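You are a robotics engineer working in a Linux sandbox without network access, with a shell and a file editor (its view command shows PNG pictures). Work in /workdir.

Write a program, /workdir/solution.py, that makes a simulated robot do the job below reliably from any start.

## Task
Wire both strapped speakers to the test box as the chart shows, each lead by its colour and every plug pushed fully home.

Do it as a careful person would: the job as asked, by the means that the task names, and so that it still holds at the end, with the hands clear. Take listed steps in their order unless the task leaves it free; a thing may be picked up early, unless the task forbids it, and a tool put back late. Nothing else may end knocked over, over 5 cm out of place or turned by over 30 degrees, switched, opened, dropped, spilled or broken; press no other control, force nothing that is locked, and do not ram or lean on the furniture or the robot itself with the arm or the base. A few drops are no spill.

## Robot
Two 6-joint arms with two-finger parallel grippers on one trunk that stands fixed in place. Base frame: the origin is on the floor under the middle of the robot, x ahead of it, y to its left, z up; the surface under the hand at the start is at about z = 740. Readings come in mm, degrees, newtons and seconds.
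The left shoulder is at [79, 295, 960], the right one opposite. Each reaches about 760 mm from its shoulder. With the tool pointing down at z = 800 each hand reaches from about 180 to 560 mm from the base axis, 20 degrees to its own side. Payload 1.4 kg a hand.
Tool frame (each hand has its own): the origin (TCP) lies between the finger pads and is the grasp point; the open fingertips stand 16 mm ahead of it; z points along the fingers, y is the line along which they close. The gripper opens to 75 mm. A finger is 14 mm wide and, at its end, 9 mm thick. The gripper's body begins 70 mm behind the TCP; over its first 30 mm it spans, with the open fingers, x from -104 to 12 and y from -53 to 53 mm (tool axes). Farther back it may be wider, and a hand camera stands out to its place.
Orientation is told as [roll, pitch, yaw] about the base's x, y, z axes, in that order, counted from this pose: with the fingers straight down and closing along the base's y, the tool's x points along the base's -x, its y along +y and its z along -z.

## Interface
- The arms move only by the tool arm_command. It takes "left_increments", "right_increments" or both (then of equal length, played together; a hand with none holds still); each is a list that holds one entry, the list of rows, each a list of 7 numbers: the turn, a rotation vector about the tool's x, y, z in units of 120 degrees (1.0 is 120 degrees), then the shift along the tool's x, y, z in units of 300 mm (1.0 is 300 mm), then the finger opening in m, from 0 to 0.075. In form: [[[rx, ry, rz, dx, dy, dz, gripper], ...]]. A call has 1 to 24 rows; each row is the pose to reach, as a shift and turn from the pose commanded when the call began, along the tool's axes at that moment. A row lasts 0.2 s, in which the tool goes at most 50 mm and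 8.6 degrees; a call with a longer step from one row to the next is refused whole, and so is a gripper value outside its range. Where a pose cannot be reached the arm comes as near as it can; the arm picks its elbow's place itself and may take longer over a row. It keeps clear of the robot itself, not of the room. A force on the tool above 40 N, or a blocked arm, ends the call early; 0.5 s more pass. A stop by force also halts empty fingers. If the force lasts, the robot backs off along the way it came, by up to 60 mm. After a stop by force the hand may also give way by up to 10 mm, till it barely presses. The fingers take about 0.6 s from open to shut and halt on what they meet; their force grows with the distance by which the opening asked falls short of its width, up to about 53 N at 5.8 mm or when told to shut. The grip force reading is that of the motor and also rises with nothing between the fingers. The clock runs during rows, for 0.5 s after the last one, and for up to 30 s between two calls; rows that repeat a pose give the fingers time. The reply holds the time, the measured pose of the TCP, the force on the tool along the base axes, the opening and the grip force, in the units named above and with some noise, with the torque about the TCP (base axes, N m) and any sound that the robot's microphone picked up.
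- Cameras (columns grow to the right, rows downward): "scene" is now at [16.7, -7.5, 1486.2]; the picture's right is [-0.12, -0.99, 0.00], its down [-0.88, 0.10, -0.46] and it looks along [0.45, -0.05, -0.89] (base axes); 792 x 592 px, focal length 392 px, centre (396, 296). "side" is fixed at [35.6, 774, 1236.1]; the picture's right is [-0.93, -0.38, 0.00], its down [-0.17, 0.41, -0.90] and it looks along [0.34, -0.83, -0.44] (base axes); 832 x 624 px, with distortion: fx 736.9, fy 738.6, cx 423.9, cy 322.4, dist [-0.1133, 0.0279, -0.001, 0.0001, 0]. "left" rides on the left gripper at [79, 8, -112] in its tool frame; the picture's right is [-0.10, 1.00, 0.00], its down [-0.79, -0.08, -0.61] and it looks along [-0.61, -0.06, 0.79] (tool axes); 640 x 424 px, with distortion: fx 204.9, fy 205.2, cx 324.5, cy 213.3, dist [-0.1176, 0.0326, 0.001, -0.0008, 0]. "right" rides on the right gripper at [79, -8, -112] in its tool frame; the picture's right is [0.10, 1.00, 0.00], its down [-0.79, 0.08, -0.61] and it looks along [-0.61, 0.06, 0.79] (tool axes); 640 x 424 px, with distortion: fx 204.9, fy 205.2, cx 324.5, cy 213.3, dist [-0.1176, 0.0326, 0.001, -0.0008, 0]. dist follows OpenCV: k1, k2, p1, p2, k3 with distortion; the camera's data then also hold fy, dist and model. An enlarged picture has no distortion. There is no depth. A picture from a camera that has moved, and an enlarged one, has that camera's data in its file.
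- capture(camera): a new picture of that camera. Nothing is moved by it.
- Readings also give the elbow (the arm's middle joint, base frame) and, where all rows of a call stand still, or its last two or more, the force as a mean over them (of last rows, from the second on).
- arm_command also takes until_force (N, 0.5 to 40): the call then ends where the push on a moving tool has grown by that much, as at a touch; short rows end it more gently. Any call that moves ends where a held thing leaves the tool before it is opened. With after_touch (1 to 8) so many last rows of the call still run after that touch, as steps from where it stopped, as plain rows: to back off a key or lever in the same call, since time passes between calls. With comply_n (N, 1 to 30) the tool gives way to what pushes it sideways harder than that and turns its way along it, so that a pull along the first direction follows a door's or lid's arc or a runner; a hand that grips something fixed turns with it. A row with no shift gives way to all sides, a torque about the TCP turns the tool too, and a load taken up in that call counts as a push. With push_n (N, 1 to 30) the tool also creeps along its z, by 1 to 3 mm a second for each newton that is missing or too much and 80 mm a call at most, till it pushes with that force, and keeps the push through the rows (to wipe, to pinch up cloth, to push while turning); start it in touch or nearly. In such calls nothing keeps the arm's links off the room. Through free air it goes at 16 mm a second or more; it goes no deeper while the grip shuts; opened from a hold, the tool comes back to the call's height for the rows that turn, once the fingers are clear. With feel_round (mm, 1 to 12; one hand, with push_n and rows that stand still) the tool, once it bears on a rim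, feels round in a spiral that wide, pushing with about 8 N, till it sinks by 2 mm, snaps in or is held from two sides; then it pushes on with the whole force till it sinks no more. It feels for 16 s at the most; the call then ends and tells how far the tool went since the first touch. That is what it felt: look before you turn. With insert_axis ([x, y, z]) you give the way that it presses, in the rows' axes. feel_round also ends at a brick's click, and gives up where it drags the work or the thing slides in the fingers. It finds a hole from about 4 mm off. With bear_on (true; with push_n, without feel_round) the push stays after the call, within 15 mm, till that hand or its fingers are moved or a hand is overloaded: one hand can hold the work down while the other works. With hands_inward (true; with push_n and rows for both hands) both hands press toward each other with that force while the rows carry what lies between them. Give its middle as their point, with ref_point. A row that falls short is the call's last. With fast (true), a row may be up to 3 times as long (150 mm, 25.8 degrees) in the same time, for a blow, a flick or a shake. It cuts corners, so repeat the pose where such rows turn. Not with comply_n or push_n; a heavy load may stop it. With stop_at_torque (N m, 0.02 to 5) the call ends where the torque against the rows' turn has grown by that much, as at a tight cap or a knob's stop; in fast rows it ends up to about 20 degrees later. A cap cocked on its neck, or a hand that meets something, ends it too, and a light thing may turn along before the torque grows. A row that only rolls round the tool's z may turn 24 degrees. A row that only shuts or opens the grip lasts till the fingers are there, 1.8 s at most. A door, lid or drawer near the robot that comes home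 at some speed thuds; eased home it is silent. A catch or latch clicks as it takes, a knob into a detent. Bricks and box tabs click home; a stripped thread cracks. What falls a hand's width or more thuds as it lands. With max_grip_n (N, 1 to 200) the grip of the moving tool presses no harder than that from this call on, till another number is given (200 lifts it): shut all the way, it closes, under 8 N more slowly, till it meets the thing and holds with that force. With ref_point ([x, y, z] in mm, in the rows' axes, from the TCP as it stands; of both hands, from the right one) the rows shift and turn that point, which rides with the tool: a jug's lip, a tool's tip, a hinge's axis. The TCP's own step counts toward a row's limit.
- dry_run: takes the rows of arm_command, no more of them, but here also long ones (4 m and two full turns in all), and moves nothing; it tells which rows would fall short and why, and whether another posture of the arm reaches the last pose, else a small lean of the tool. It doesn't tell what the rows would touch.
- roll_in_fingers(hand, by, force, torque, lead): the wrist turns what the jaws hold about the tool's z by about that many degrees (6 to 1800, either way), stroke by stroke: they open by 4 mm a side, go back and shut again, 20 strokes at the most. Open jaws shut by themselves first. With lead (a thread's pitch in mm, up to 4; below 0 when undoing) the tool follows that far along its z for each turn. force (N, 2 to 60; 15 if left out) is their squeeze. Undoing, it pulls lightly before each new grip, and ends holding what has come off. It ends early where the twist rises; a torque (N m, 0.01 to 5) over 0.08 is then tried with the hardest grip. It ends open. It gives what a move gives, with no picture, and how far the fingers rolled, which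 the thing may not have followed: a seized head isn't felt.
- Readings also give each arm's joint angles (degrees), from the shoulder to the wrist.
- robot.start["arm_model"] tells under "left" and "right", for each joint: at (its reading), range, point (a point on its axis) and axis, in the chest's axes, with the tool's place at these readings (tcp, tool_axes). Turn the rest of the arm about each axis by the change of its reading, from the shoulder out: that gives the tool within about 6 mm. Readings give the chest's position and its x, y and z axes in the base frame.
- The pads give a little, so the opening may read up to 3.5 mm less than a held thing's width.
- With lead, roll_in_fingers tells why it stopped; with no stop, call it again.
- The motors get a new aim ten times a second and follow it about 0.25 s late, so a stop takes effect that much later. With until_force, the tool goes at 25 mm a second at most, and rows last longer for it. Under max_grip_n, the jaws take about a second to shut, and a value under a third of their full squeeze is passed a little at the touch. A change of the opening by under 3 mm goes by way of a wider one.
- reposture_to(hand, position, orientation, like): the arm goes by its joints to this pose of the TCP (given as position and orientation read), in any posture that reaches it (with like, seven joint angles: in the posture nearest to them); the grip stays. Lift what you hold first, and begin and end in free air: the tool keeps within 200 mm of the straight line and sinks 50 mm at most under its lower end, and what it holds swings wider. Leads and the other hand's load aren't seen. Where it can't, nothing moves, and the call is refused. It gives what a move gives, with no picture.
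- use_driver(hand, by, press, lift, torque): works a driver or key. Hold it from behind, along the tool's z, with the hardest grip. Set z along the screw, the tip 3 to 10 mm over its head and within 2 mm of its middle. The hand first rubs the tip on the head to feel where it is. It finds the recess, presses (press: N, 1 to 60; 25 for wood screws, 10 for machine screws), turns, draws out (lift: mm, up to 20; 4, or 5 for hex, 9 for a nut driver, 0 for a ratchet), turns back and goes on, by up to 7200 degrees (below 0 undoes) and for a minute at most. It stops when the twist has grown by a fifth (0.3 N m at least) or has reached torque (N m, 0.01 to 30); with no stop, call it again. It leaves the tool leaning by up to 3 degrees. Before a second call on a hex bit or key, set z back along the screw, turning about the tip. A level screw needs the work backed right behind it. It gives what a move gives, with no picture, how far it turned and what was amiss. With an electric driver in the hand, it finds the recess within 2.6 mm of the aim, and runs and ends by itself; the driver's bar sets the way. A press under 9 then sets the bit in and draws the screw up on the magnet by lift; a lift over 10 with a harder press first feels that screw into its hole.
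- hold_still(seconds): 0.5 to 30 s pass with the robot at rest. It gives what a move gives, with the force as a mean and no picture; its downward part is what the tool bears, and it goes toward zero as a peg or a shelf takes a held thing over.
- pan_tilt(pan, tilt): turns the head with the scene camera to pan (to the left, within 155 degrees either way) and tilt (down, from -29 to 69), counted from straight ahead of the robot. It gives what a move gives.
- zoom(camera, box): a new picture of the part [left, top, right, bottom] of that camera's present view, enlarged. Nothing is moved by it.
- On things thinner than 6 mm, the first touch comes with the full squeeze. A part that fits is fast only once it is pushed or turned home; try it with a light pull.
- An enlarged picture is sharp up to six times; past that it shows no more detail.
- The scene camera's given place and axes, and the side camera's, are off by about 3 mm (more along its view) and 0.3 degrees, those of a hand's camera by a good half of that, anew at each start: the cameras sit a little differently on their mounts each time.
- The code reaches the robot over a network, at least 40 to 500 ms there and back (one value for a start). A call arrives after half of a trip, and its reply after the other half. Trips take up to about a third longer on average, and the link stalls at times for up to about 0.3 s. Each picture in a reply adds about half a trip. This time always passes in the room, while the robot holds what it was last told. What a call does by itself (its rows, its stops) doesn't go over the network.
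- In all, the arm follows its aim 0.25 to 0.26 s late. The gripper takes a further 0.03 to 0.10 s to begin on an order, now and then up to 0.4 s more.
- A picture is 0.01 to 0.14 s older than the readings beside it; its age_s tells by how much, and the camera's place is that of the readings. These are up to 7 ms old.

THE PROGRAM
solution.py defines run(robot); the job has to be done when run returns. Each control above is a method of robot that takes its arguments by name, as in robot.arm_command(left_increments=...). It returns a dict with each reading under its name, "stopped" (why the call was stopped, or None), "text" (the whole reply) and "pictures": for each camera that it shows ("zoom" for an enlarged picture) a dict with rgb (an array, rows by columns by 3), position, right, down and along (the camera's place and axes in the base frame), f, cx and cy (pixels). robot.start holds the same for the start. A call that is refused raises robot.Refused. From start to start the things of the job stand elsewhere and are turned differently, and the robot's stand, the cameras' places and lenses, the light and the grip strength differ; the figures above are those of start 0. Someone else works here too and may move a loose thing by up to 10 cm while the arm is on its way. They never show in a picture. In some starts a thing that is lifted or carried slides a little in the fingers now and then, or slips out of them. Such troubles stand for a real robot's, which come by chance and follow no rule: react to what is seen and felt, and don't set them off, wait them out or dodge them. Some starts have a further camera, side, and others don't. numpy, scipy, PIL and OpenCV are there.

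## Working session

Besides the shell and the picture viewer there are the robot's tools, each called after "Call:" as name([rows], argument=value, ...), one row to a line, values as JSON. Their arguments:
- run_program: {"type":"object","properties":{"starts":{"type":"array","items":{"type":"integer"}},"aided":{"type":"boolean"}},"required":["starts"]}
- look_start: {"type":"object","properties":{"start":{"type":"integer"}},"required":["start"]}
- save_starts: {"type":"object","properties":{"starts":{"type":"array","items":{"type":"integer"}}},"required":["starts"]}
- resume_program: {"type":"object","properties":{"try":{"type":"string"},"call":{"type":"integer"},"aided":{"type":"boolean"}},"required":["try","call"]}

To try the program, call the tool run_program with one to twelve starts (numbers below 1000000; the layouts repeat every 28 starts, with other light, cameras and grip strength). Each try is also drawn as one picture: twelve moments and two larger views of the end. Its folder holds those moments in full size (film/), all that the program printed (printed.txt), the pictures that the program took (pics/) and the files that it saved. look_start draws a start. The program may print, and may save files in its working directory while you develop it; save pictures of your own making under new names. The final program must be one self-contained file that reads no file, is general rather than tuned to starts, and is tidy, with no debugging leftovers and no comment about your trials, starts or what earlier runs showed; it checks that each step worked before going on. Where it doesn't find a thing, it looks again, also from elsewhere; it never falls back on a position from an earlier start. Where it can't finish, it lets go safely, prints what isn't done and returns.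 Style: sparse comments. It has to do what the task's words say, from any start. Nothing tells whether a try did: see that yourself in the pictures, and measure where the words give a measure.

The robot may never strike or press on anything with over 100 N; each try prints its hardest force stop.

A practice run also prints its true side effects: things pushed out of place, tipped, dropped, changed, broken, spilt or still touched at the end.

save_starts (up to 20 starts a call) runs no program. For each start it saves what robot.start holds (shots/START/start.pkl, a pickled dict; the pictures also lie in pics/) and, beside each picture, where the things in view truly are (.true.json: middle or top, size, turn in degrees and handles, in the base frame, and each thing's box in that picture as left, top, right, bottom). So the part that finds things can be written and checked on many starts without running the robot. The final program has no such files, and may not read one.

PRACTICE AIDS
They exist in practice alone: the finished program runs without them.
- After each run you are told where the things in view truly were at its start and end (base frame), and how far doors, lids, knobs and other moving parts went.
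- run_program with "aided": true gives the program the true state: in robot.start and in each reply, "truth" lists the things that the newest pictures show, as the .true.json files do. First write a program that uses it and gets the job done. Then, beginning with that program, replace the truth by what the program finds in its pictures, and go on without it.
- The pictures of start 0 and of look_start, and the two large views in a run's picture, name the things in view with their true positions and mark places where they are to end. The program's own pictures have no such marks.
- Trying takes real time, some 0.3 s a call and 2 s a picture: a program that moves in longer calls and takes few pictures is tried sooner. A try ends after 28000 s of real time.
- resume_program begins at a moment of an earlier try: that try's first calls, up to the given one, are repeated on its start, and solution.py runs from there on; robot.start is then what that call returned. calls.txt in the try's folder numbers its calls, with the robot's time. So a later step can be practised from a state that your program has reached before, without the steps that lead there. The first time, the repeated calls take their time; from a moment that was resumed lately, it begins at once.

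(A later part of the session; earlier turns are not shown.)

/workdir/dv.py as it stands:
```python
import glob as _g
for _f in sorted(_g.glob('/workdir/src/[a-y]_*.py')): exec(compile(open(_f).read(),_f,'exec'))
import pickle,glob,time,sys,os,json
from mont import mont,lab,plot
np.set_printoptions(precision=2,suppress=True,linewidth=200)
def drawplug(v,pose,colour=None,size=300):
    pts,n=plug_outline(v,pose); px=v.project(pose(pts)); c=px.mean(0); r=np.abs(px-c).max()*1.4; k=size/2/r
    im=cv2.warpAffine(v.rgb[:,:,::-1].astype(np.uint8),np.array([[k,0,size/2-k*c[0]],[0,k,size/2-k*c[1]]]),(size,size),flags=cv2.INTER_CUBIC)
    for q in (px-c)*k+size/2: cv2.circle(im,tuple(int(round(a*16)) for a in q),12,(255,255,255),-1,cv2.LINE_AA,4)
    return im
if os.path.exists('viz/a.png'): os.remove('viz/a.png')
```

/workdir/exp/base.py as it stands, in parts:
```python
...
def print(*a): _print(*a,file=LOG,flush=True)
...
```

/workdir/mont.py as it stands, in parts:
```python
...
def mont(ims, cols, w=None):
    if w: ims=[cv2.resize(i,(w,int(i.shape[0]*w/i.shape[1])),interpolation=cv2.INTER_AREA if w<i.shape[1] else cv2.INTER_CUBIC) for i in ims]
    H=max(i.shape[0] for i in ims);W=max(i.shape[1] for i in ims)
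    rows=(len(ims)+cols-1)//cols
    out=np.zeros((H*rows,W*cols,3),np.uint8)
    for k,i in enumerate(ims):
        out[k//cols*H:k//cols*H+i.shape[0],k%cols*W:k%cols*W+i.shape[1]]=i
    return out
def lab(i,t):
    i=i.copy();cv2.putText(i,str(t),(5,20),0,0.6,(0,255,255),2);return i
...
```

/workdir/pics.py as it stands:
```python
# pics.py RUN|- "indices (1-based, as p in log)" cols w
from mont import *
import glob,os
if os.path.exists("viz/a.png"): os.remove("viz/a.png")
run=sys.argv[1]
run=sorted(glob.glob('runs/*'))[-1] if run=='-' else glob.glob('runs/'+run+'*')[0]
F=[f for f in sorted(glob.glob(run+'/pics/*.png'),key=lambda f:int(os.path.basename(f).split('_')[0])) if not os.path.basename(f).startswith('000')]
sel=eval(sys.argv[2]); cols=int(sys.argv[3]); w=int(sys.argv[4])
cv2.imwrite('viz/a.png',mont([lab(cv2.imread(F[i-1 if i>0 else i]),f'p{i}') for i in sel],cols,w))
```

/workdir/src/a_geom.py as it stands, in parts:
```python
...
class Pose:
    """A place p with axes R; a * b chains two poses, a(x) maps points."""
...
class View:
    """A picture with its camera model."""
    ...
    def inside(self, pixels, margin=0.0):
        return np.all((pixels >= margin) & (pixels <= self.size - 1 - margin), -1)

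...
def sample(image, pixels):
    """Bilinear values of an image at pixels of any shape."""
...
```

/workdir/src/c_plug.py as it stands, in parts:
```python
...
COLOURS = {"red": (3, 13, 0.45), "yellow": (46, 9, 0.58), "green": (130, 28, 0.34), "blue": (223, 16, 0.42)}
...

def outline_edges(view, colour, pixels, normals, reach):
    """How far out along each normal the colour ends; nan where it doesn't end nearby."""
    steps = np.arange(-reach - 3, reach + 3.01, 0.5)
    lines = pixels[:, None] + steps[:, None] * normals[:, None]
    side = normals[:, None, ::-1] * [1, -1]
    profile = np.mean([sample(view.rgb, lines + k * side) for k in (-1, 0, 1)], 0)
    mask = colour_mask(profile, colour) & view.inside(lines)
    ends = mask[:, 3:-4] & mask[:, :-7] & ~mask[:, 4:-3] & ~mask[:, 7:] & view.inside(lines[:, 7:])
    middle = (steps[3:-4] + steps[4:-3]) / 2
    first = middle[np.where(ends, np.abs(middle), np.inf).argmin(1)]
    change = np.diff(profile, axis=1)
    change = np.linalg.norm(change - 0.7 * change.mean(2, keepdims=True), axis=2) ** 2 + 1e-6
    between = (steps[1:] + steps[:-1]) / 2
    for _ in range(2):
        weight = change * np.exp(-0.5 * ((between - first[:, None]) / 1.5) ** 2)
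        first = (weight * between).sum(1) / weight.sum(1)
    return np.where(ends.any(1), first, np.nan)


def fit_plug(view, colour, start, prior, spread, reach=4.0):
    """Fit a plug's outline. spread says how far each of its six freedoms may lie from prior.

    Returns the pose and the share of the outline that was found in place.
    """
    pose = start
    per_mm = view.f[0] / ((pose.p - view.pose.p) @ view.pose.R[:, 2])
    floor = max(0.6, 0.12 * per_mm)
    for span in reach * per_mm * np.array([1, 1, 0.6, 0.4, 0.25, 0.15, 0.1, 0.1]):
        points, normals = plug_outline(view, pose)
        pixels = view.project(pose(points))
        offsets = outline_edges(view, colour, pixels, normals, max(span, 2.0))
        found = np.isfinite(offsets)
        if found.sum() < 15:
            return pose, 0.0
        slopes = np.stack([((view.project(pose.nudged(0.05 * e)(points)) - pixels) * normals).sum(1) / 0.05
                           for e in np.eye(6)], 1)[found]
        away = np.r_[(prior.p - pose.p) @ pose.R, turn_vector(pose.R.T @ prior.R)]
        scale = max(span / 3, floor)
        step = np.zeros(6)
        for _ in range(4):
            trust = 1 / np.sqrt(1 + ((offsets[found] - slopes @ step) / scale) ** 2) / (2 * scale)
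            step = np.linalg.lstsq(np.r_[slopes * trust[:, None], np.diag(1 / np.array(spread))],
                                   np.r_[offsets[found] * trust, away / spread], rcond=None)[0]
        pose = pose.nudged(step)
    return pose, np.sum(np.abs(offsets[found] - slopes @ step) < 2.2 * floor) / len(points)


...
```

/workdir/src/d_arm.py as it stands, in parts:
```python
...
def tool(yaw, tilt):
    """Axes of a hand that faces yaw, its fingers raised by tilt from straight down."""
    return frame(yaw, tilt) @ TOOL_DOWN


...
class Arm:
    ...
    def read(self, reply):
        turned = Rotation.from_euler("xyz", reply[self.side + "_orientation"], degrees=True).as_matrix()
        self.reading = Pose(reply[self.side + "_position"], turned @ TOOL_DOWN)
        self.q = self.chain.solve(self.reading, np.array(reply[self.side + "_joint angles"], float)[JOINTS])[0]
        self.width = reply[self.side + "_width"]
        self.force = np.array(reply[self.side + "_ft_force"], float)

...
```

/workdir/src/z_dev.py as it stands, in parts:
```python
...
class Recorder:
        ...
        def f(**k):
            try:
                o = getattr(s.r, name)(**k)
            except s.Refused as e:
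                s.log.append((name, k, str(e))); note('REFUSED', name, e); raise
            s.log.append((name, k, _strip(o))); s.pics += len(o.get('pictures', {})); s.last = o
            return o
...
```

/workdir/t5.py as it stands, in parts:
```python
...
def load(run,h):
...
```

Call:
run_program(starts=[0,4])

```text
start 0: the program ran to its end; ended at 101 s after 66 calls; force stops 0; side effects: none; picture: runs/011_start0/film.png
truly, at the start (base frame, mm): green audio lead middle [266.0, -272.0, 743.0]; green audio plug middle [247.0, -99.0, 747.0], turned -56.0 degrees; green audio plug middle [291.0, -100.0, 747.0], turned -56.0 degrees; blue audio lead middle [297.0, 210.0, 744.0]; blue audio plug middle [386.0, 65.0, 747.0], turned -49.0 degrees; blue audio plug middle [427.0, 89.0, 747.0], turned 110.0 degrees; red power lead middle [336.0, 157.0, 744.0]; red power plug middle [248.0, 9.0, 747.0], turned -59.0 degrees; red power plug middle [291.0, -7.0, 747.0], turned 173.0 degrees; yellow power lead middle [435.0, -183.0, 743.0]; yellow power plug middle [393.0, -16.0, 747.0], turned 111.0 degrees; yellow power plug middle [437.0, -11.0, 747.0], turned 142.0 degrees
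truly, at the end (base frame, mm): green audio lead middle [266.0, -272.0, 743.0]; green audio plug middle [247.0, -99.0, 747.0], turned -56.0 degrees; green audio plug middle [291.0, -100.0, 747.0], turned -56.0 degrees; blue audio lead middle [297.0, 210.0, 744.0]; blue audio plug middle [386.0, 65.0, 747.0], turned -49.0 degrees; blue audio plug middle [427.0, 89.0, 747.0], turned 110.0 degrees; red power lead middle [336.0, 157.0, 744.0]; red power plug middle [248.0, 9.0, 747.0], turned -59.0 degrees; red power plug middle [291.0, -7.0, 747.0], turned 173.0 degrees; yellow power lead middle [435.0, -183.0, 743.0]; yellow power plug middle [393.0, -16.0, 747.0], turned 111.0 degrees; yellow power plug middle [437.0, -11.0, 747.0], turned 142.0 degrees

start 4: the program ran to its end; ended at 89 s after 66 calls; force stops 0; side effects: none; picture: runs/011_start4/film.png
truly, at the start (base frame, mm): green audio lead middle [480.0, -307.0, 743.0]; green audio plug middle [437.0, -139.0, 747.0], turned 93.0 degrees; green audio plug middle [481.0, -134.0, 747.0], turned -21.0 degrees; blue audio lead middle [510.0, 309.0, 743.0]; blue audio plug middle [476.0, 141.0, 747.0], turned 102.0 degrees; blue audio plug middle [511.0, 133.0, 747.0], turned 85.0 degrees; red power lead middle [431.0, 216.0, 744.0]; red power plug middle [321.0, 81.0, 747.0], turned 61.0 degrees; red power plug middle [360.0, 63.0, 747.0], turned 148.0 degrees; yellow power lead middle [405.0, -139.0, 744.0]; yellow power plug middle [445.0, 26.0, 747.0], turned 65.0 degrees; yellow power plug middle [485.0, 9.0, 747.0], turned 83.0 degrees
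truly, at the end (base frame, mm): green audio lead middle [480.0, -307.0, 743.0]; green audio plug middle [437.0, -139.0, 747.0], turned 93.0 degrees; green audio plug middle [481.0, -134.0, 747.0], turned -21.0 degrees; blue audio lead middle [510.0, 309.0, 743.0]; blue audio plug middle [476.0, 141.0, 747.0], turned 102.0 degrees; blue audio plug middle [511.0, 133.0, 747.0], turned 85.0 degrees; red power lead middle [431.0, 216.0, 744.0]; red power plug middle [321.0, 81.0, 747.0], turned 61.0 degrees; red power plug middle [360.0, 63.0, 747.0], turned 148.0 degrees; yellow power lead middle [405.0, -139.0, 744.0]; yellow power plug middle [445.0, 26.0, 747.0], turned 65.0 degrees; yellow power plug middle [485.0, 9.0, 747.0], turned 83.0 degrees
```

```bash
cd /workdir && grep " S l" runs/011_start0/log.txt | cut -d' ' -f5- ; echo; grep " S r" runs/011_start4/log.txt | cut -d' ' -f5-
```

```text
3.00 6 0 dq [-2.48 -1.5   3.11  1.94 -2.33 -2.46] lag [-0.28 -0.84  0.52  0.55 -0.34 -0.44]
5.00 10 0 dq [ 4.36  3.59 -3.88 -3.73  4.23  4.27] lag [ 0.36  0.57 -0.6  -0.73  0.43  0.29]
0.00 1 0 dq [-0.   -0.01  0.01 -0.04 -0.06 -0.09] lag [ 0.36  0.57 -0.61 -0.69  0.49  0.38]
0.00 1 15 dq [ 0.05 -0.   -0.   -0.08  0.07  0.02] lag [ 0.31  0.57 -0.61 -0.62  0.41  0.36]
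0.10 1 0 dq [ 0.07  0.2  -0.07 -0.01 -0.01  0.09] lag [ 0.34  0.48 -0.63 -0.71  0.52  0.37]
0.10 1 0 dq [ 0.14  0.08 -0.35  0.05  0.04  0.12] lag [ 0.3   0.5  -0.39 -0.86  0.58  0.36]
0.10 1 0 dq [ 0.1  -0.    0.04 -0.45  0.33  0.01] lag [ 0.3   0.6  -0.52 -0.5   0.35  0.45]
0.20 1 0 dq [ 0.32  0.25 -0.15 -0.13  0.19  0.54] lag [ 0.19  0.54 -0.57 -0.58  0.36  0.1 ]
0.20 1 0 dq [ 0.11  0.23 -0.07 -0.01  0.05  0.06] lag [ 0.27  0.51 -0.7  -0.76  0.51  0.24]
0.50 1 0 dq [ 0.46  0.57 -0.67 -0.52  0.42  0.52] lag [ 0.31  0.44 -0.53 -0.75  0.58  0.22]
0.50 1 0 dq [ 0.66  0.46 -0.38 -0.56  0.9   0.4 ] lag [ 0.15  0.48 -0.65 -0.69  0.19  0.33]
0.00 1 0 dq [-0.   -0.01 -0.01  0.02 -0.   -0.  ] lag [ 0.15  0.49 -0.63 -0.71  0.19  0.33]
0.50 5 0 dq [ 0.2   0.49 -0.72 -0.6   0.06  0.36] lag [ 0.45  0.5  -0.41 -0.62  0.62  0.47]
0.50 5 0 dq [ 0.67  0.39 -0.25 -0.79  0.83  0.45] lag [ 0.28  0.6  -0.66 -0.32  0.29  0.51]
0.30 1 0 dq [-0.11 -0.   -0.01 -0.02 -0.07 -0.09] lag [ 0.09  0.31 -0.34 -0.01  0.06  0.31]
0.30 1 0 dq [-0.12 -0.01 -0.04  0.28 -0.02  0.08] lag [-0.09  0.01 -0.01  0.02 -0.22 -0.07]
0.30 1 0 dq [-0.15 -0.05  0.02 -0.02 -0.09 -0.13] lag [-0.24 -0.24  0.28  0.34 -0.43 -0.24]
0.30 1 0 dq [-0.27 -0.01  0.26  0.2  -0.51 -0.31] lag [-0.27 -0.53  0.32  0.43 -0.22 -0.23]
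0.30 1 0 dq [-0.29 -0.05  0.27  0.2  -0.12  0.02] lag [-0.28 -0.78  0.34  0.53 -0.4  -0.55]
0.30 1 0 dq [-0.32 -0.27  0.38  0.08 -0.33 -0.39] lag [-0.25 -0.81  0.26  0.75 -0.37 -0.45]
0.30 1 0 dq [-0.35 -0.45  0.48  0.2  -0.48 -0.4 ] lag [-0.2  -0.66  0.09  0.85 -0.19 -0.35]
0.30 1 0 dq [-0.24 -0.15  0.17  0.34 -0.23 -0.28] lag [-0.26 -0.81  0.21  0.81 -0.26 -0.37]
0.30 1 0 dq [-0.29 -0.38  0.23  0.37 -0.27 -0.22] lag [-0.27 -0.73  0.28  0.74 -0.29 -0.46]
1.50 1 0 dq [ 0.9   0.14 -0.43 -0.3   0.93  0.92] lag [ 0.33  0.63 -0.79 -0.46  0.28  0.12]
1.50 1 0 dq [-0.65 -0.22  0.26  0.31 -0.71 -0.89] lag [-0.52 -0.65  0.45  0.73 -0.51 -0.48]
1.50 6 0 dq [ 0.73  0.18 -0.39 -0.45  0.58  0.61] lag [ 0.25  0.67 -0.66 -0.32  0.41  0.4 ]
1.50 6 0 dq [-0.91 -0.09  0.33  1.07 -0.71 -0.45] lag [-0.34 -0.73  0.51  0.11 -0.37 -0.65]
2.50 2 0 dq [ 2.02  1.35 -1.8  -1.45  1.87  1.4 ] lag [ 0.14  0.42 -0.19 -0.93  0.26  0.45]
2.50 2 0 dq [-2.03 -1.29  2.03  0.68 -1.88 -1.58] lag [-0.33 -0.79  0.28  0.88 -0.37 -0.47]
2.50 8 0 dq [ 1.86  1.05 -1.54 -1.29  1.7   1.76] lag [ 0.31  0.66 -0.68 -0.33  0.43  0.26]
2.50 8 0 dq [-1.86 -1.02  1.62  1.62 -1.76 -1.68] lag [-0.33 -0.82  0.2   0.54 -0.31 -0.56]

3.00 6 0 dq [-2.55 -1.85  3.16  1.48 -1.45 -2.87] lag [-0.63 -0.64  0.07  0.91 -0.98 -0.79]
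5.00 10 0 dq [ 4.    3.81 -4.4  -3.31  3.01  3.66] lag [ 0.37  0.55 -0.54 -0.77  1.01  0.55]
0.00 1 0 dq [ 0.02  0.06 -0.11  0.11  0.14 -0.04] lag [ 0.35  0.49 -0.43 -0.88  0.87  0.59]
0.00 1 15 dq [ 0.05 -0.   -0.   -0.08  0.07  0.02] lag [ 0.29  0.49 -0.43 -0.81  0.8   0.57]
0.10 1 0 dq [ 0.17  0.18 -0.38  0.14  0.1   0.18] lag [ 0.23  0.41 -0.15 -1.05  0.79  0.49]
0.10 1 0 dq [ 0.18 -0.    0.06 -0.25  0.32  0.07] lag [ 0.15  0.51 -0.3  -0.89  0.58  0.52]
0.10 1 0 dq [ 0.01  0.17  0.01 -0.21 -0.06  0.15] lag [ 0.25  0.44 -0.41 -0.78  0.74  0.47]
0.20 1 0 dq [ 0.08  0.09 -0.04  0.01  0.13  0.08] lag [ 0.37  0.55 -0.57 -1.    0.8   0.59]
0.20 1 0 dq [ 0.35  0.07 -0.15 -0.54  0.18  0.29] lag [ 0.22  0.67 -0.62 -0.66  0.82  0.5 ]
0.50 1 0 dq [ 0.45  0.34 -0.36 -0.47  0.68  0.77] lag [ 0.28  0.83 -0.77 -0.69  0.65  0.23]
0.50 1 0 dq [ 0.36  0.66 -0.41 -0.81  0.3   0.29] lag [ 0.41  0.68 -0.86 -0.37  0.84  0.44]
0.00 1 0 dq [ 0.01  0.02 -0.05  0.03  0.    0.  ] lag [ 0.41  0.66 -0.81 -0.4   0.84  0.43]
0.50 5 0 dq [ 0.71  0.52 -0.51 -0.13  0.7   0.7 ] lag [ 0.2   0.64 -0.8  -0.78  0.64  0.23]
0.50 5 0 dq [ 0.38  0.78 -0.86 -0.73  0.31  0.26] lag [ 0.32  0.37 -0.44 -0.54  0.83  0.48]
0.30 1 0 dq [-0.16 -0.11  0.1  -0.12 -0.02 -0.03] lag [ 0.18  0.18 -0.24 -0.12  0.56  0.2 ]
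0.30 1 0 dq [-0.18  0.04 -0.1   0.13 -0.1  -0.03] lag [ 0.06 -0.16  0.16  0.05  0.35 -0.07]
0.30 1 0 dq [ 0.02 -0.02  0.05  0.14  0.08  0.01] lag [-0.26 -0.44  0.41  0.21 -0.03 -0.37]
0.30 1 0 dq [-0.2   0.    0.38  0.1  -0.01 -0.03] lag [-0.36 -0.75  0.33  0.41 -0.32 -0.64]
0.30 1 0 dq [-0.44 -0.24  0.32  0.19 -0.2  -0.74] lag [-0.22 -0.8   0.3   0.52 -0.42 -0.2 ]
0.30 1 0 dq [-0.15 -0.43  0.2   0.18 -0.09 -0.13] lag [-0.37 -0.68  0.4   0.65 -0.63 -0.37]
0.30 1 0 dq [-0.4  -0.36  0.28  0.44 -0.46 -0.17] lag [-0.26 -0.62  0.42  0.5  -0.47 -0.51]
0.30 1 0 dq [-0.26 -0.02  0.16  0.5  -0.37 -0.19] lag [-0.31 -0.9   0.56  0.31 -0.4  -0.62]
0.30 1 0 dq [-0.19 -0.6   0.43  0.02 -0.07 -0.2 ] lag [-0.41 -0.6   0.44  0.58 -0.63 -0.72]
1.50 1 0 dq [ 0.8   0.57 -0.76 -0.03  0.28  0.45] lag [ 0.29  0.33 -0.3  -0.89  0.6   0.34]
1.50 1 0 dq [-0.64 -0.08  0.42  0.07 -0.35 -0.71] lag [-0.57 -1.09  0.78  0.54 -0.55 -0.45]
1.50 6 0 dq [ 0.54  0.12 -0.34 -0.41  0.41  0.71] lag [ 0.39  0.29 -0.38 -0.55  0.54  0.34]
1.50 6 0 dq [-1.02 -0.67  1.04  0.32 -0.75 -0.9 ] lag [-0.08 -0.54  0.07  0.63 -0.2  -0.26]
2.50 2 0 dq [ 1.83  1.54 -1.85 -1.34  1.47  1.58] lag [ 0.58  0.42 -0.58 -0.54  0.83  0.66]
2.50 2 0 dq [-1.72 -1.22  1.24  1.32 -1.37 -1.38] lag [-0.2  -0.86  0.68  0.64 -0.31 -0.47]
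2.50 8 0 dq [ 2.17  1.24 -1.25 -1.16  1.71  1.84] lag [ 0.13  0.4  -0.57 -0.7   0.49  0.19]
2.50 8 0 dq [-2.25 -1.62  1.63  1.23 -1.8  -1.88] lag [-0.12 -0.48  0.3   0.57 -0.22 -0.43]
```

```bash
cd /workdir && cat >> dv.py <<'EOF'
def rundir(run): return sorted(glob.glob('runs/*'))[-1] if run=='-' else sorted(glob.glob('runs/'+run+'*'))[0]
def picfiles(d): return [f for f in sorted(glob.glob(d+'/pics/*.png'),key=lambda f:int(os.path.basename(f).split('_')[0])) if not os.path.basename(f).startswith('000')]
def getpic(f):
    j=json.load(open(f[:-4]+'.json')); j['rgb']=cv2.imread(f)[:,:,::-1].copy(); return j
def view_of(run,i): return View(getpic(picfiles(rundir(run))[i-1]))
EOF
cat > t10.py <<'EOF'
exec(open('dv.py').read())
MOUNT={'l':Pose([79,8,-112],Rotation.from_matrix(np.array([[-0.10,1,0],[-.79,-.08,-.61],[-.61,-.06,.79]]).T).as_matrix()),'r':Pose([79,-8,-112],Rotation.from_matrix(np.array([[0.10,1,0],[-.79,.08,-.61],[-.61,.06,.79]]).T).as_matrix())}
G=Pose([-10*38/35,0,10.5],tool(0,38)); ims=[]
for i,sd,c in [(i,'l','blue') for i in (12,14,16,18,22,25)]+[(i,'r','yellow') for i in (35,37,39,41,45,48)]:
    v=view_of('010',i); v.pose=G*MOUNT[sd]
    q,sh=fit_plug(v,c,Pose(),Pose(),[5,3,5,1,8,1],3)
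    print(i,q.p,Rotation.from_matrix(q.R).as_euler('ZYX',degrees=True)*[1,-1,1],round(sh,2),'tip',q([26,0,0])); ims.append(lab(drawplug(v,q,size=400),i))
cv2.imwrite('viz/a.png',mont(ims,6,320))
EOF
python t10.py
```

```text
12 [-0.64  0.   -0.61] [-0.05  2.3  -0.14] 0.44 tip [25.34 -0.02  0.43]
14 [-0.58  0.01 -0.9 ] [-0.34 -4.4   0.64] 0.69 tip [25.35 -0.14 -2.9 ]
16 [-0.94  0.06 -0.8 ] [-0.37 -4.9   0.57] 0.7 tip [24.96 -0.1  -3.02]
18 [-0.85  0.07 -0.74] [-0.18 -4.26  0.52] 0.69 tip [25.08 -0.01 -2.68]
22 [-0.8   0.04 -0.94] [-0.32 -5.24  0.54] 0.71 tip [25.09 -0.1  -3.31]
25 [-0.07  0.07 -0.69] [ 0.18 -1.56  0.33] 0.78 tip [25.92  0.15 -1.4 ]
35 [-1.6  -2.25 -2.67] [ 0.34 -0.38 -0.35] 0.63 tip [24.4  -2.1  -2.85]
37 [-3.15 -1.18 -2.02] [ 0.27 -1.18  0.09] 0.76 tip [22.85 -1.05 -2.55]
39 [-3.37 -0.95 -2.05] [ 1.41 -0.74 -0.04] 0.7 tip [22.62 -0.31 -2.38]
41 [-3.65 -0.98 -1.89] [ 1.34 -0.8  -0.12] 0.71 tip [22.34 -0.38 -2.26]
45 [-3.37 -1.07 -2.03] [ 0.97 -0.49 -0.07] 0.75 tip [22.62 -0.63 -2.25]
48 [-3.33 -1.24 -2.08] [ 0.07 -0.58 -0.31] 0.75 tip [22.67 -1.21 -2.34]
```

View /workdir/viz/a.png

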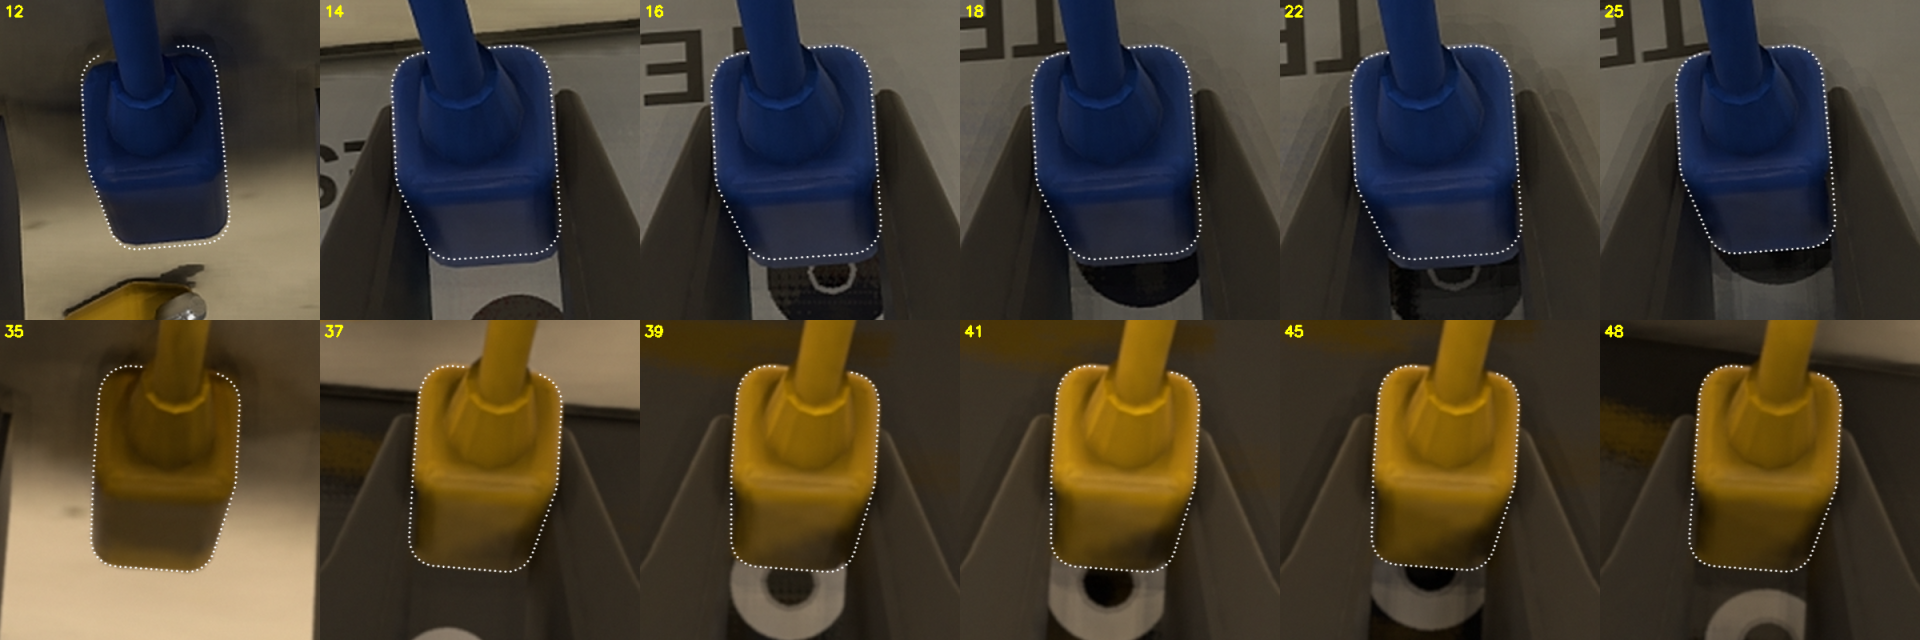

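```bash
cd /workdir && python - <<'EOF'
s=open('src/c_plug.py').read()
a=s.index('def outline_edges'); b=s.index('def fit_plug')
s=s[:a]+'''def tint(rgb, colour):
    """How strongly each pixel leans toward a colour: 0 for grey, 1 for the pure hue."""
    pure = cv2.cvtColor(np.float32([[[COLOURS[colour][0], 1, 1]]]), cv2.COLOR_HSV2RGB)[0, 0]
    pure -= pure.mean()
    along = rgb @ pure / (pure @ pure)
    across = np.linalg.norm(rgb - rgb.mean(-1, keepdims=True) - along[..., None] * pure, axis=-1)
    return np.maximum(along - 0.7 * across, 0) / (rgb.max(-1) + 12)


def outline_edges(view, colour, pixels, normals, reach):
    """How far out along each normal the plug's edge lies, and how clear that edge is."""
    steps = np.arange(-reach - 2, reach + 2.01, 0.5)
    lines = pixels[:, None] + steps[:, None] * normals[:, None]
    side = normals[:, None, ::-1] * [1, -1]
    profile = np.mean([sample(view.rgb, lines + k * side) for k in (-1, 0, 1)], 0)
    tints, logs = tint(profile, colour), np.log(profile + 15)
    inner, outer = tints[:, :-8], tints[:, 8:]
    clear = (np.tanh(np.linalg.norm(logs[:, 6:-2] - logs[:, 2:-6], axis=2) / 0.5)
             * np.clip((inner - outer) / (0.5 * inner + 0.05), 0, 1)
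             * np.clip(inner / COLOURS[colour][2] * 4 - 1, 0, 1) * view.inside(lines[:, 8:]))
    best = (clear * np.exp(-0.5 * (steps[4:-4] / reach) ** 2)).argmax(1)
    found = steps[4:-4][best]
    change = np.linalg.norm(np.diff(profile, axis=1), axis=2) ** 2 + 1e-6
    between = (steps[1:] + steps[:-1]) / 2
    for _ in range(2):
        weight = change * np.exp(-0.5 * ((between - found[:, None]) / 1.3) ** 2)
        found = (weight * between).sum(1) / weight.sum(1)
    return found, clear[np.arange(len(best)), best]


'''+s[b:]
s=s.replace('''        offsets = outline_edges(view, colour, pixels, normals, max(span, 2.0))
        found = np.isfinite(offsets)
''','''        offsets, clear = outline_edges(view, colour, pixels, normals, max(span, 2.0))
        found = clear > 0.08
''').replace('''            trust = 1 / np.sqrt(1 + ((offsets[found] - slopes @ step) / scale) ** 2) / (2 * scale)
''','''            trust = np.sqrt(clear[found] / (1 + ((offsets[found] - slopes @ step) / scale) ** 2)) / (1.5 * scale)
''')
open('src/c_plug.py','w').write(s)
EOF
python t10.py
```

```text
12 [-0.72 -0.03 -0.39] [-0.48 -2.08 -0.67] 0.82 tip [25.26 -0.25 -1.33]
14 [-0.89  0.1  -0.41] [ 0.24 -1.6   0.74] 0.88 tip [25.09  0.21 -1.13]
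16 [-1.34  0.13 -0.19] [ 0.04 -2.29  0.88] 0.9 tip [24.64  0.15 -1.23]
18 [-0.98  0.09 -0.35] [ 0.1  -2.03  0.99] 0.88 tip [25.    0.14 -1.27]
22 [-1.2   0.11 -0.27] [ 0.14 -2.31  0.59] 0.91 tip [24.78  0.18 -1.32]
25 [-0.58  0.08 -0.51] [ 0.2  -1.67  0.91] 0.91 tip [25.41  0.17 -1.27]
35 [-1.16 -2.22 -2.81] [ 0.51 -0.29 -0.28] 1.0 tip [24.84 -1.99 -2.94]
37 [-4.35 -1.17 -1.46] [ 0.57 -1.87  0.11] 0.77 tip [21.64 -0.91 -2.31]
39 [-4.28 -1.2  -1.73] [ 0.3  -1.28 -0.13] 0.78 tip [21.71 -1.06 -2.31]
41 [-4.14 -1.14 -1.76] [ 0.64 -1.1  -0.21] 0.79 tip [21.85 -0.85 -2.26]
45 [-4.04 -0.99 -1.78] [ 1.52 -0.62 -0.01] 0.81 tip [21.95 -0.3  -2.06]
48 [-4.28 -1.17 -1.72] [ 0.65 -0.83 -0.2 ] 0.78 tip [21.72 -0.87 -2.1 ]
```

View /workdir/viz/a.png

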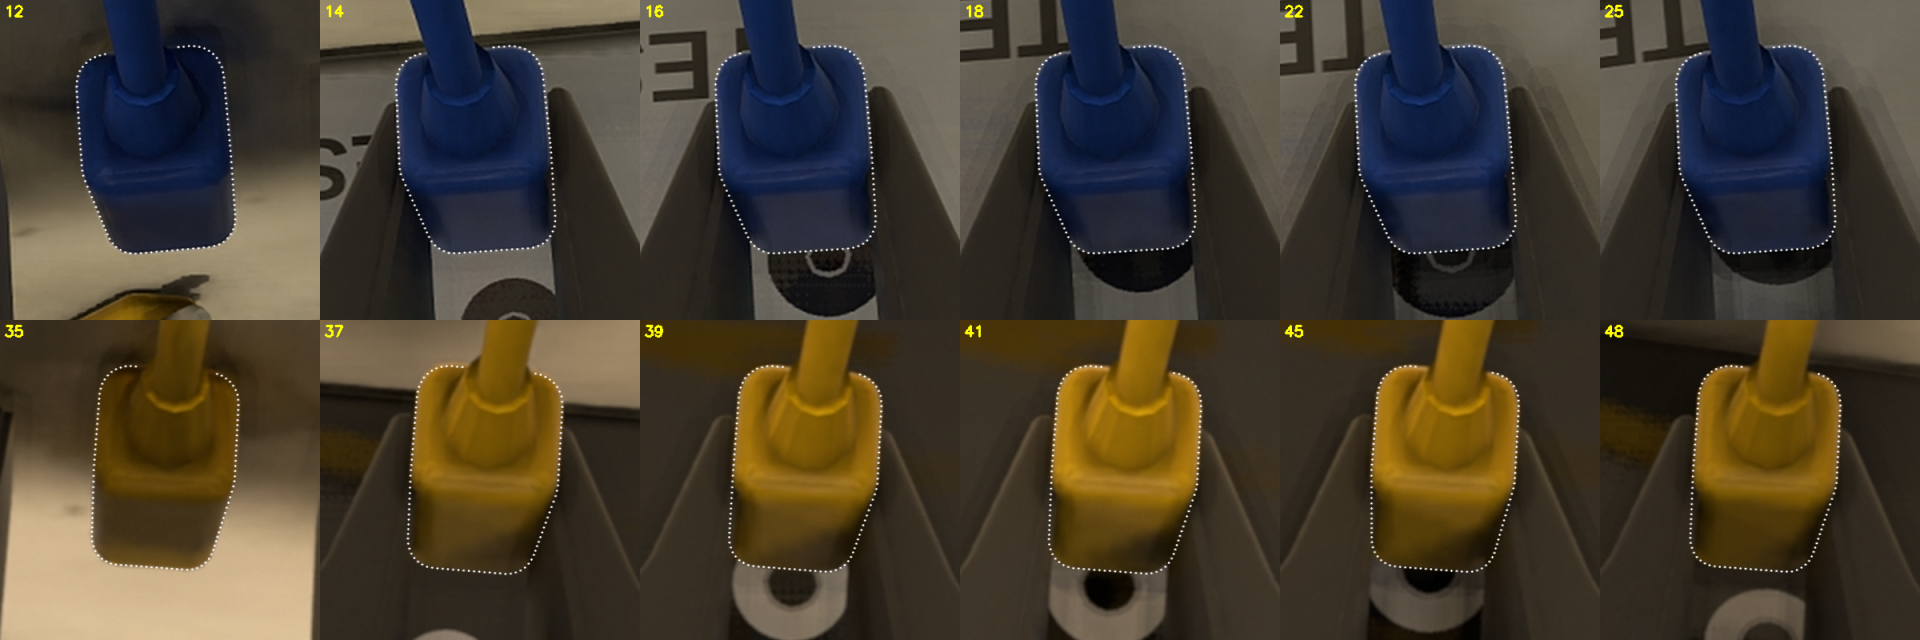

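```bash
cd /workdir && for g in 1.6 2.2; do sed "s/np.diff(profile, axis=1), axis=2) \*\* 2 + 1e-6/np.diff((profile\/255) ** $g, axis=1), axis=2) ** 2 + 1e-12/" src/c_plug.py > /tmp/c.py; sed "s#^MOUNT#exec(open('/tmp/c.py').read())\nMOUNT#" t10.py > /tmp/t.py; PYTHONPATH=. python /tmp/t.py | awk '{print}' | cut -c1-90; done; python - <<'EOF'
exec(open('dv.py').read())
v=view_of('010',37); print(v.rgb[150,268:292].astype(int).T); 
v=view_of('010',35); print(v.rgb[200,268:302].astype(int).T); 
v=view_of('010',14); print(v.rgb[262:286,320].astype(int).T); 
EOF
python pics.py 010 "[35,37,14]" 3 640
```

```text
[[ 57  57  56  58  55  49  41  50  80 120 144 150 151 149 148 148 146 148 148 145 139 133 125 119]
 [ 49  49  48  49  47  40  32  37  60  91 107 108 107 105 105 105 103 105 106 103  98  93  88  84]
 [ 37  36  36  37  35  29  19  18  29  45  46  35  27  21  18  16  12  13  12  11   9   8   6   5]]
[[83 83 84 88 88 90 90 92 91 91 92 89 89 90 87 89 87 86 83 83 80 79 76 72 68 64 64 63 64 60 61 59 59 56]
 [58 56 56 59 59 61 60 62 62 62 63 61 61 62 59 61 60 59 56 57 55 53 52 49 46 43 43 42 44 41 41 40 40 38]
 [17 10  6  6  5  5  4  5  4  4  6  4  4  5  3  5  5  5  2  4  3  3  3  2  1  0  1  1  3  1  3  3  3  1]]
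[[ 46  46  46  48  48  47  46  47  47  46  47  48  48  49  46  46  62  99 113 106 107 106 107 108]
 [ 47  47  47  49  49  49  48  49  50  49  49  51  50  52  49  47  61  95 107 100 101  99 100 100]
 [ 60  61  60  62  62  62  61  63  64  64  65  66  66  68  65  61  68  93 100  90  91  89  90  91]]Traceback (most recent call last):
  File "/tmp/t.py", line 1, in <module>
    exec(open('dv.py').read())
    ~~~~^^^^^^^^^^^^^^^^^^^^^^
  File "<string>", line 2, in <module>
  File "/workdir/src/a_geom.py", line 8, in <module>
    import cv2
ModuleNotFoundError: No module named 'cv2'
Traceback (most recent call last):
  File "/tmp/t.py", line 1, in <module>
    exec(open('dv.py').read())
    ~~~~^^^^^^^^^^^^^^^^^^^^^^
  File "<string>", line 2, in <module>
  File "/workdir/src/a_geom.py", line 8, in <module>
    import cv2
ModuleNotFoundError: No module named 'cv2'
```

View /workdir/viz/a.png

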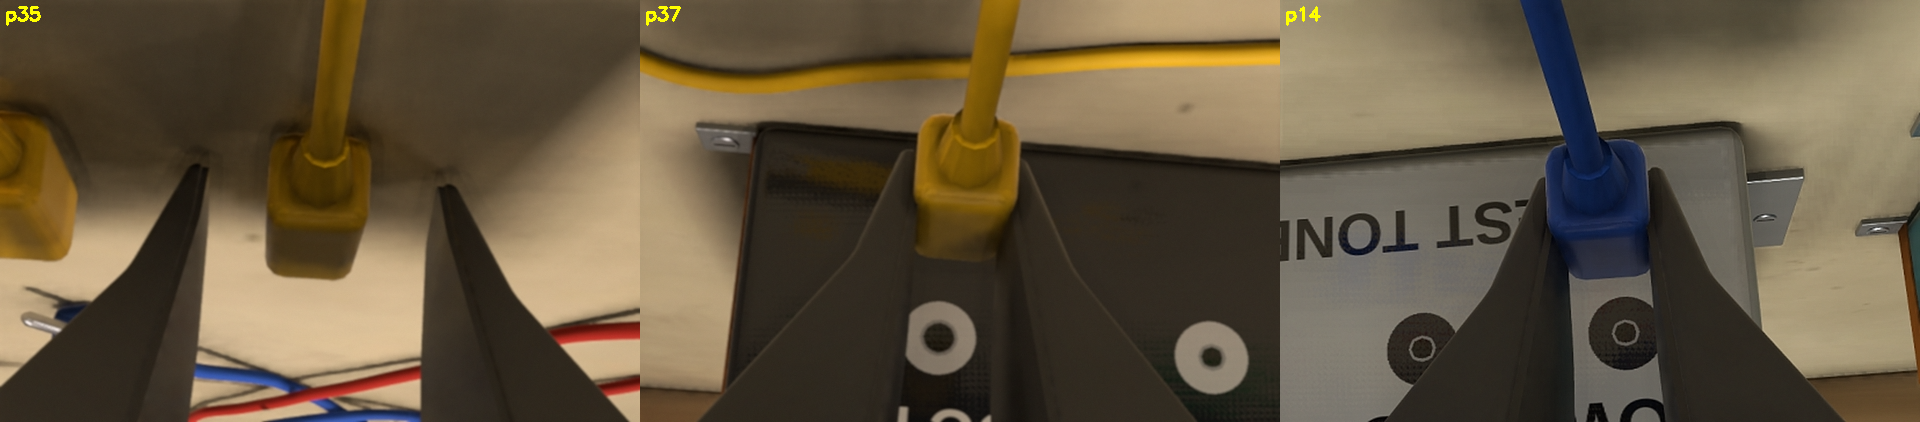

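```bash
cd /workdir && for g in 1.6 2.2; do sed "s/np.diff(profile, axis=1), axis=2) \*\* 2 + 1e-6/np.diff((profile\/255) ** $g, axis=1), axis=2) ** 2 + 1e-12/" src/c_plug.py > /tmp/c.py; sed "s#^MOUNT#exec(open('/tmp/c.py').read())\nMOUNT#" t10.py > tt.py; python tt.py | cut -c1-90; echo; done
```

```text
12 [-1.03  0.04 -0.27] [-0.21 -2.08 -0.45] 0.83 tip [24.95 -0.06 -1.21]
14 [-0.81  0.09 -0.42] [ 0.13 -1.57  0.64] 0.89 tip [25.18  0.15 -1.13]
16 [-1.45  0.12 -0.17] [-0.12 -2.34  0.76] 0.88 tip [24.53  0.07 -1.23]
18 [-0.98  0.09 -0.37] [ 0.   -2.11  0.82] 0.88 tip [25.    0.09 -1.32]
22 [-1.09  0.1  -0.34] [ 0.02 -2.3   0.56] 0.89 tip [24.89  0.11 -1.38]
25 [-0.63  0.08 -0.51] [ 0.1  -1.79  0.74] 0.9 tip [25.35  0.13 -1.32]
35 [-1.97 -2.25 -2.49] [ 0.49 -0.55 -0.3 ] 0.99 tip [24.03 -2.03 -2.74]
37 [-3.58 -1.15 -1.79] [ 0.49 -1.41  0.05] 0.79 tip [22.41 -0.93 -2.43]
39 [-3.59 -1.16 -1.97] [ 0.3  -0.87 -0.12] 0.76 tip [22.41 -1.02 -2.36]
41 [-3.48 -1.15 -2.  ] [ 0.37 -0.76 -0.17] 0.79 tip [22.51 -0.98 -2.34]
45 [-3.35 -1.   -2.05] [ 1.28 -0.49 -0.14] 0.81 tip [22.65 -0.42 -2.27]
48 [-3.39 -1.04 -2.05] [ 1.04 -0.53 -0.25] 0.77 tip [22.61 -0.57 -2.29]

12 [-1.2   0.06 -0.2 ] [-0.2  -2.04 -0.37] 0.83 tip [24.78 -0.03 -1.12]
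14 [-0.77  0.08 -0.42] [-0.   -1.54  0.59] 0.89 tip [25.22  0.08 -1.12]
16 [-1.48  0.12 -0.18] [-0.25 -2.34  0.69] 0.88 tip [24.49  0.   -1.24]
18 [-0.91  0.09 -0.41] [-0.07 -2.12  0.72] 0.87 tip [25.08  0.06 -1.37]
22 [-1.04  0.09 -0.38] [-0.08 -2.31  0.53] 0.87 tip [24.94  0.06 -1.43]
25 [-0.71  0.08 -0.5 ] [ 0.01 -1.89  0.62] 0.87 tip [25.27  0.09 -1.36]
35 [-2.31 -2.26 -2.33] [ 0.49 -0.71 -0.28] 0.99 tip [23.69 -2.04 -2.65]
37 [-3.   -1.12 -2.03] [ 0.53 -1.11 -0.06] 0.77 tip [22.99 -0.88 -2.54]
39 [-2.96 -1.11 -2.19] [ 0.36 -0.54 -0.16] 0.77 tip [23.04 -0.94 -2.44]
41 [-2.86 -1.12 -2.22] [ 0.31 -0.5  -0.2 ] 0.78 tip [23.14 -0.98 -2.44]
45 [-2.62 -0.98 -2.33] [ 1.12 -0.28 -0.23] 0.85 tip [23.37 -0.47 -2.46]
48 [-2.71 -0.97 -2.31] [ 1.19 -0.33 -0.3 ] 0.82 tip [23.29 -0.43 -2.46]
```

```bash
cd /workdir && sed -i "s/np.diff(profile, axis=1), axis=2) \*\* 2 + 1e-6/np.diff((profile \/ 255) ** 2.2, axis=1), axis=2) ** 2 + 1e-12/" src/c_plug.py && cat > t11.py <<'EOF'
exec(open('dv.py').read())
for r in ('011_start0','011_start4'):
    st,log,moves=pickle.load(open(f'runs/{r}/rec.pkl','rb'))
    for sd in ('left','right'):
        M=[m for m in moves if m[1]==sd]
        k=[i for i,m in enumerate(M)][2:15]
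        E=np.array([np.r_[M[i][6][:3]@np.radians(M[i][3]),M[i][6][3:]@M[i][3]/200] for i in k])
        print(r,sd,'std',E.std(0),'mean',E.mean(0), 'jstd',np.std([M[i][3] for i in k],0))
        if sd=='left' and r[-1]=='0':
            for i in k: print(E[i-2], log[M[i][0]-1][2][sd+'_joint angles'], M[i][2])
EOF
python t11.py
```

```text
011_start0 left std [0.67 0.35 0.63 0.12 0.16 0.06] mean [ 4.04 -3.63  1.41 -0.29 -0.79  0.21] jstd [0.08 0.05 0.09 0.13 0.14 0.11]
[ 4.24 -4.08  1.39 -0.26 -0.84  0.11] [30.8, 6.6, 0.0, 123.5, 15.5, 109.3, 25.6] [ 30.79   6.57 123.38  15.62 109.35  25.68]
[ 4.24 -3.98  1.39 -0.26 -0.83  0.21] [30.8, 6.6, 0.0, 123.4, 15.5, 109.3, 25.6] [ 30.78   6.56 123.39  15.58 109.29  25.59]
[ 4.03 -3.68  1.19 -0.27 -0.73  0.21] [30.8, 6.6, 0.0, 123.4, 15.5, 109.3, 25.6] [ 30.84   6.56 123.39  15.51 109.36  25.6 ]
[ 4.58 -3.93  2.16 -0.31 -0.96  0.24] [30.9, 6.8, 0.0, 123.3, 15.5, 109.4, 25.7] [ 30.9    6.76 123.31  15.5  109.36  25.69]
[ 4.01 -3.1   0.94 -0.2  -0.89  0.3 ] [31.1, 6.9, 0.0, 123.0, 15.5, 109.4, 25.8] [ 31.05   6.84 122.97  15.55 109.4   25.81]
[ 3.13 -3.45  0.34 -0.26 -0.52  0.24] [31.2, 6.8, 0.0, 123.0, 15.2, 109.8, 25.8] [ 31.14   6.83 123.01  15.09 109.73  25.82]
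[ 3.99 -2.78  1.1  -0.13 -0.67  0.1 ] [31.5, 7.1, 0.0, 122.8, 15.0, 109.9, 26.3] [ 31.46   7.09 122.85  14.97 109.92  26.36]
[ 5.17 -3.8   2.44 -0.3  -1.03  0.2 ] [31.6, 7.3, 0.0, 122.8, 15.0, 109.9, 26.4] [ 31.57   7.32 122.78  14.95 109.97  26.43]
[ 4.25 -3.36  1.94 -0.18 -0.96  0.2 ] [32.0, 7.9, 0.0, 122.1, 14.4, 110.3, 26.9] [ 32.03   7.89 122.11  14.44 110.39  26.94]
[ 4.56 -3.78  2.06 -0.55 -0.8   0.2 ] [32.7, 8.4, 0.0, 121.7, 13.9, 111.3, 27.3] [ 32.7    8.35 121.73  13.88 111.29  27.34]
[ 4.56 -3.78  1.96 -0.55 -0.8   0.2 ] [32.7, 8.4, 0.0, 121.7, 13.9, 111.3, 27.3] [ 32.7    8.34 121.71  13.9  111.29  27.34]
[ 2.72 -3.71  0.68 -0.18 -0.71  0.27] [32.9, 8.8, 0.0, 121.1, 13.3, 111.4, 27.7] [ 32.9    8.84 120.99  13.31 111.35  27.7 ]
[ 3.   -3.71  0.71 -0.37 -0.45  0.28] [33.5, 9.2, 0.0, 120.7, 12.5, 112.1, 28.1] [ 33.57   9.23 120.74  12.51 112.18  28.15]
011_start0 right std [0.63 0.35 0.56 0.09 0.12 0.18] mean [ 4.01  3.2   1.29  0.29 -0.71 -0.51] jstd [0.07 0.08 0.12 0.11 0.14 0.17]
011_start4 left std [0.61 0.45 0.54 0.09 0.2  0.1 ] mean [ 3.5  -2.61  0.63 -0.2  -0.79  0.47] jstd [0.06 0.1  0.17 0.25 0.11 0.1 ]
011_start4 right std [0.59 0.6  0.56 0.1  0.12 0.11] mean [ 4.55  2.82  1.44  0.13 -0.95 -0.52] jstd [0.08 0.13 0.21 0.2  0.11 0.11]
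```

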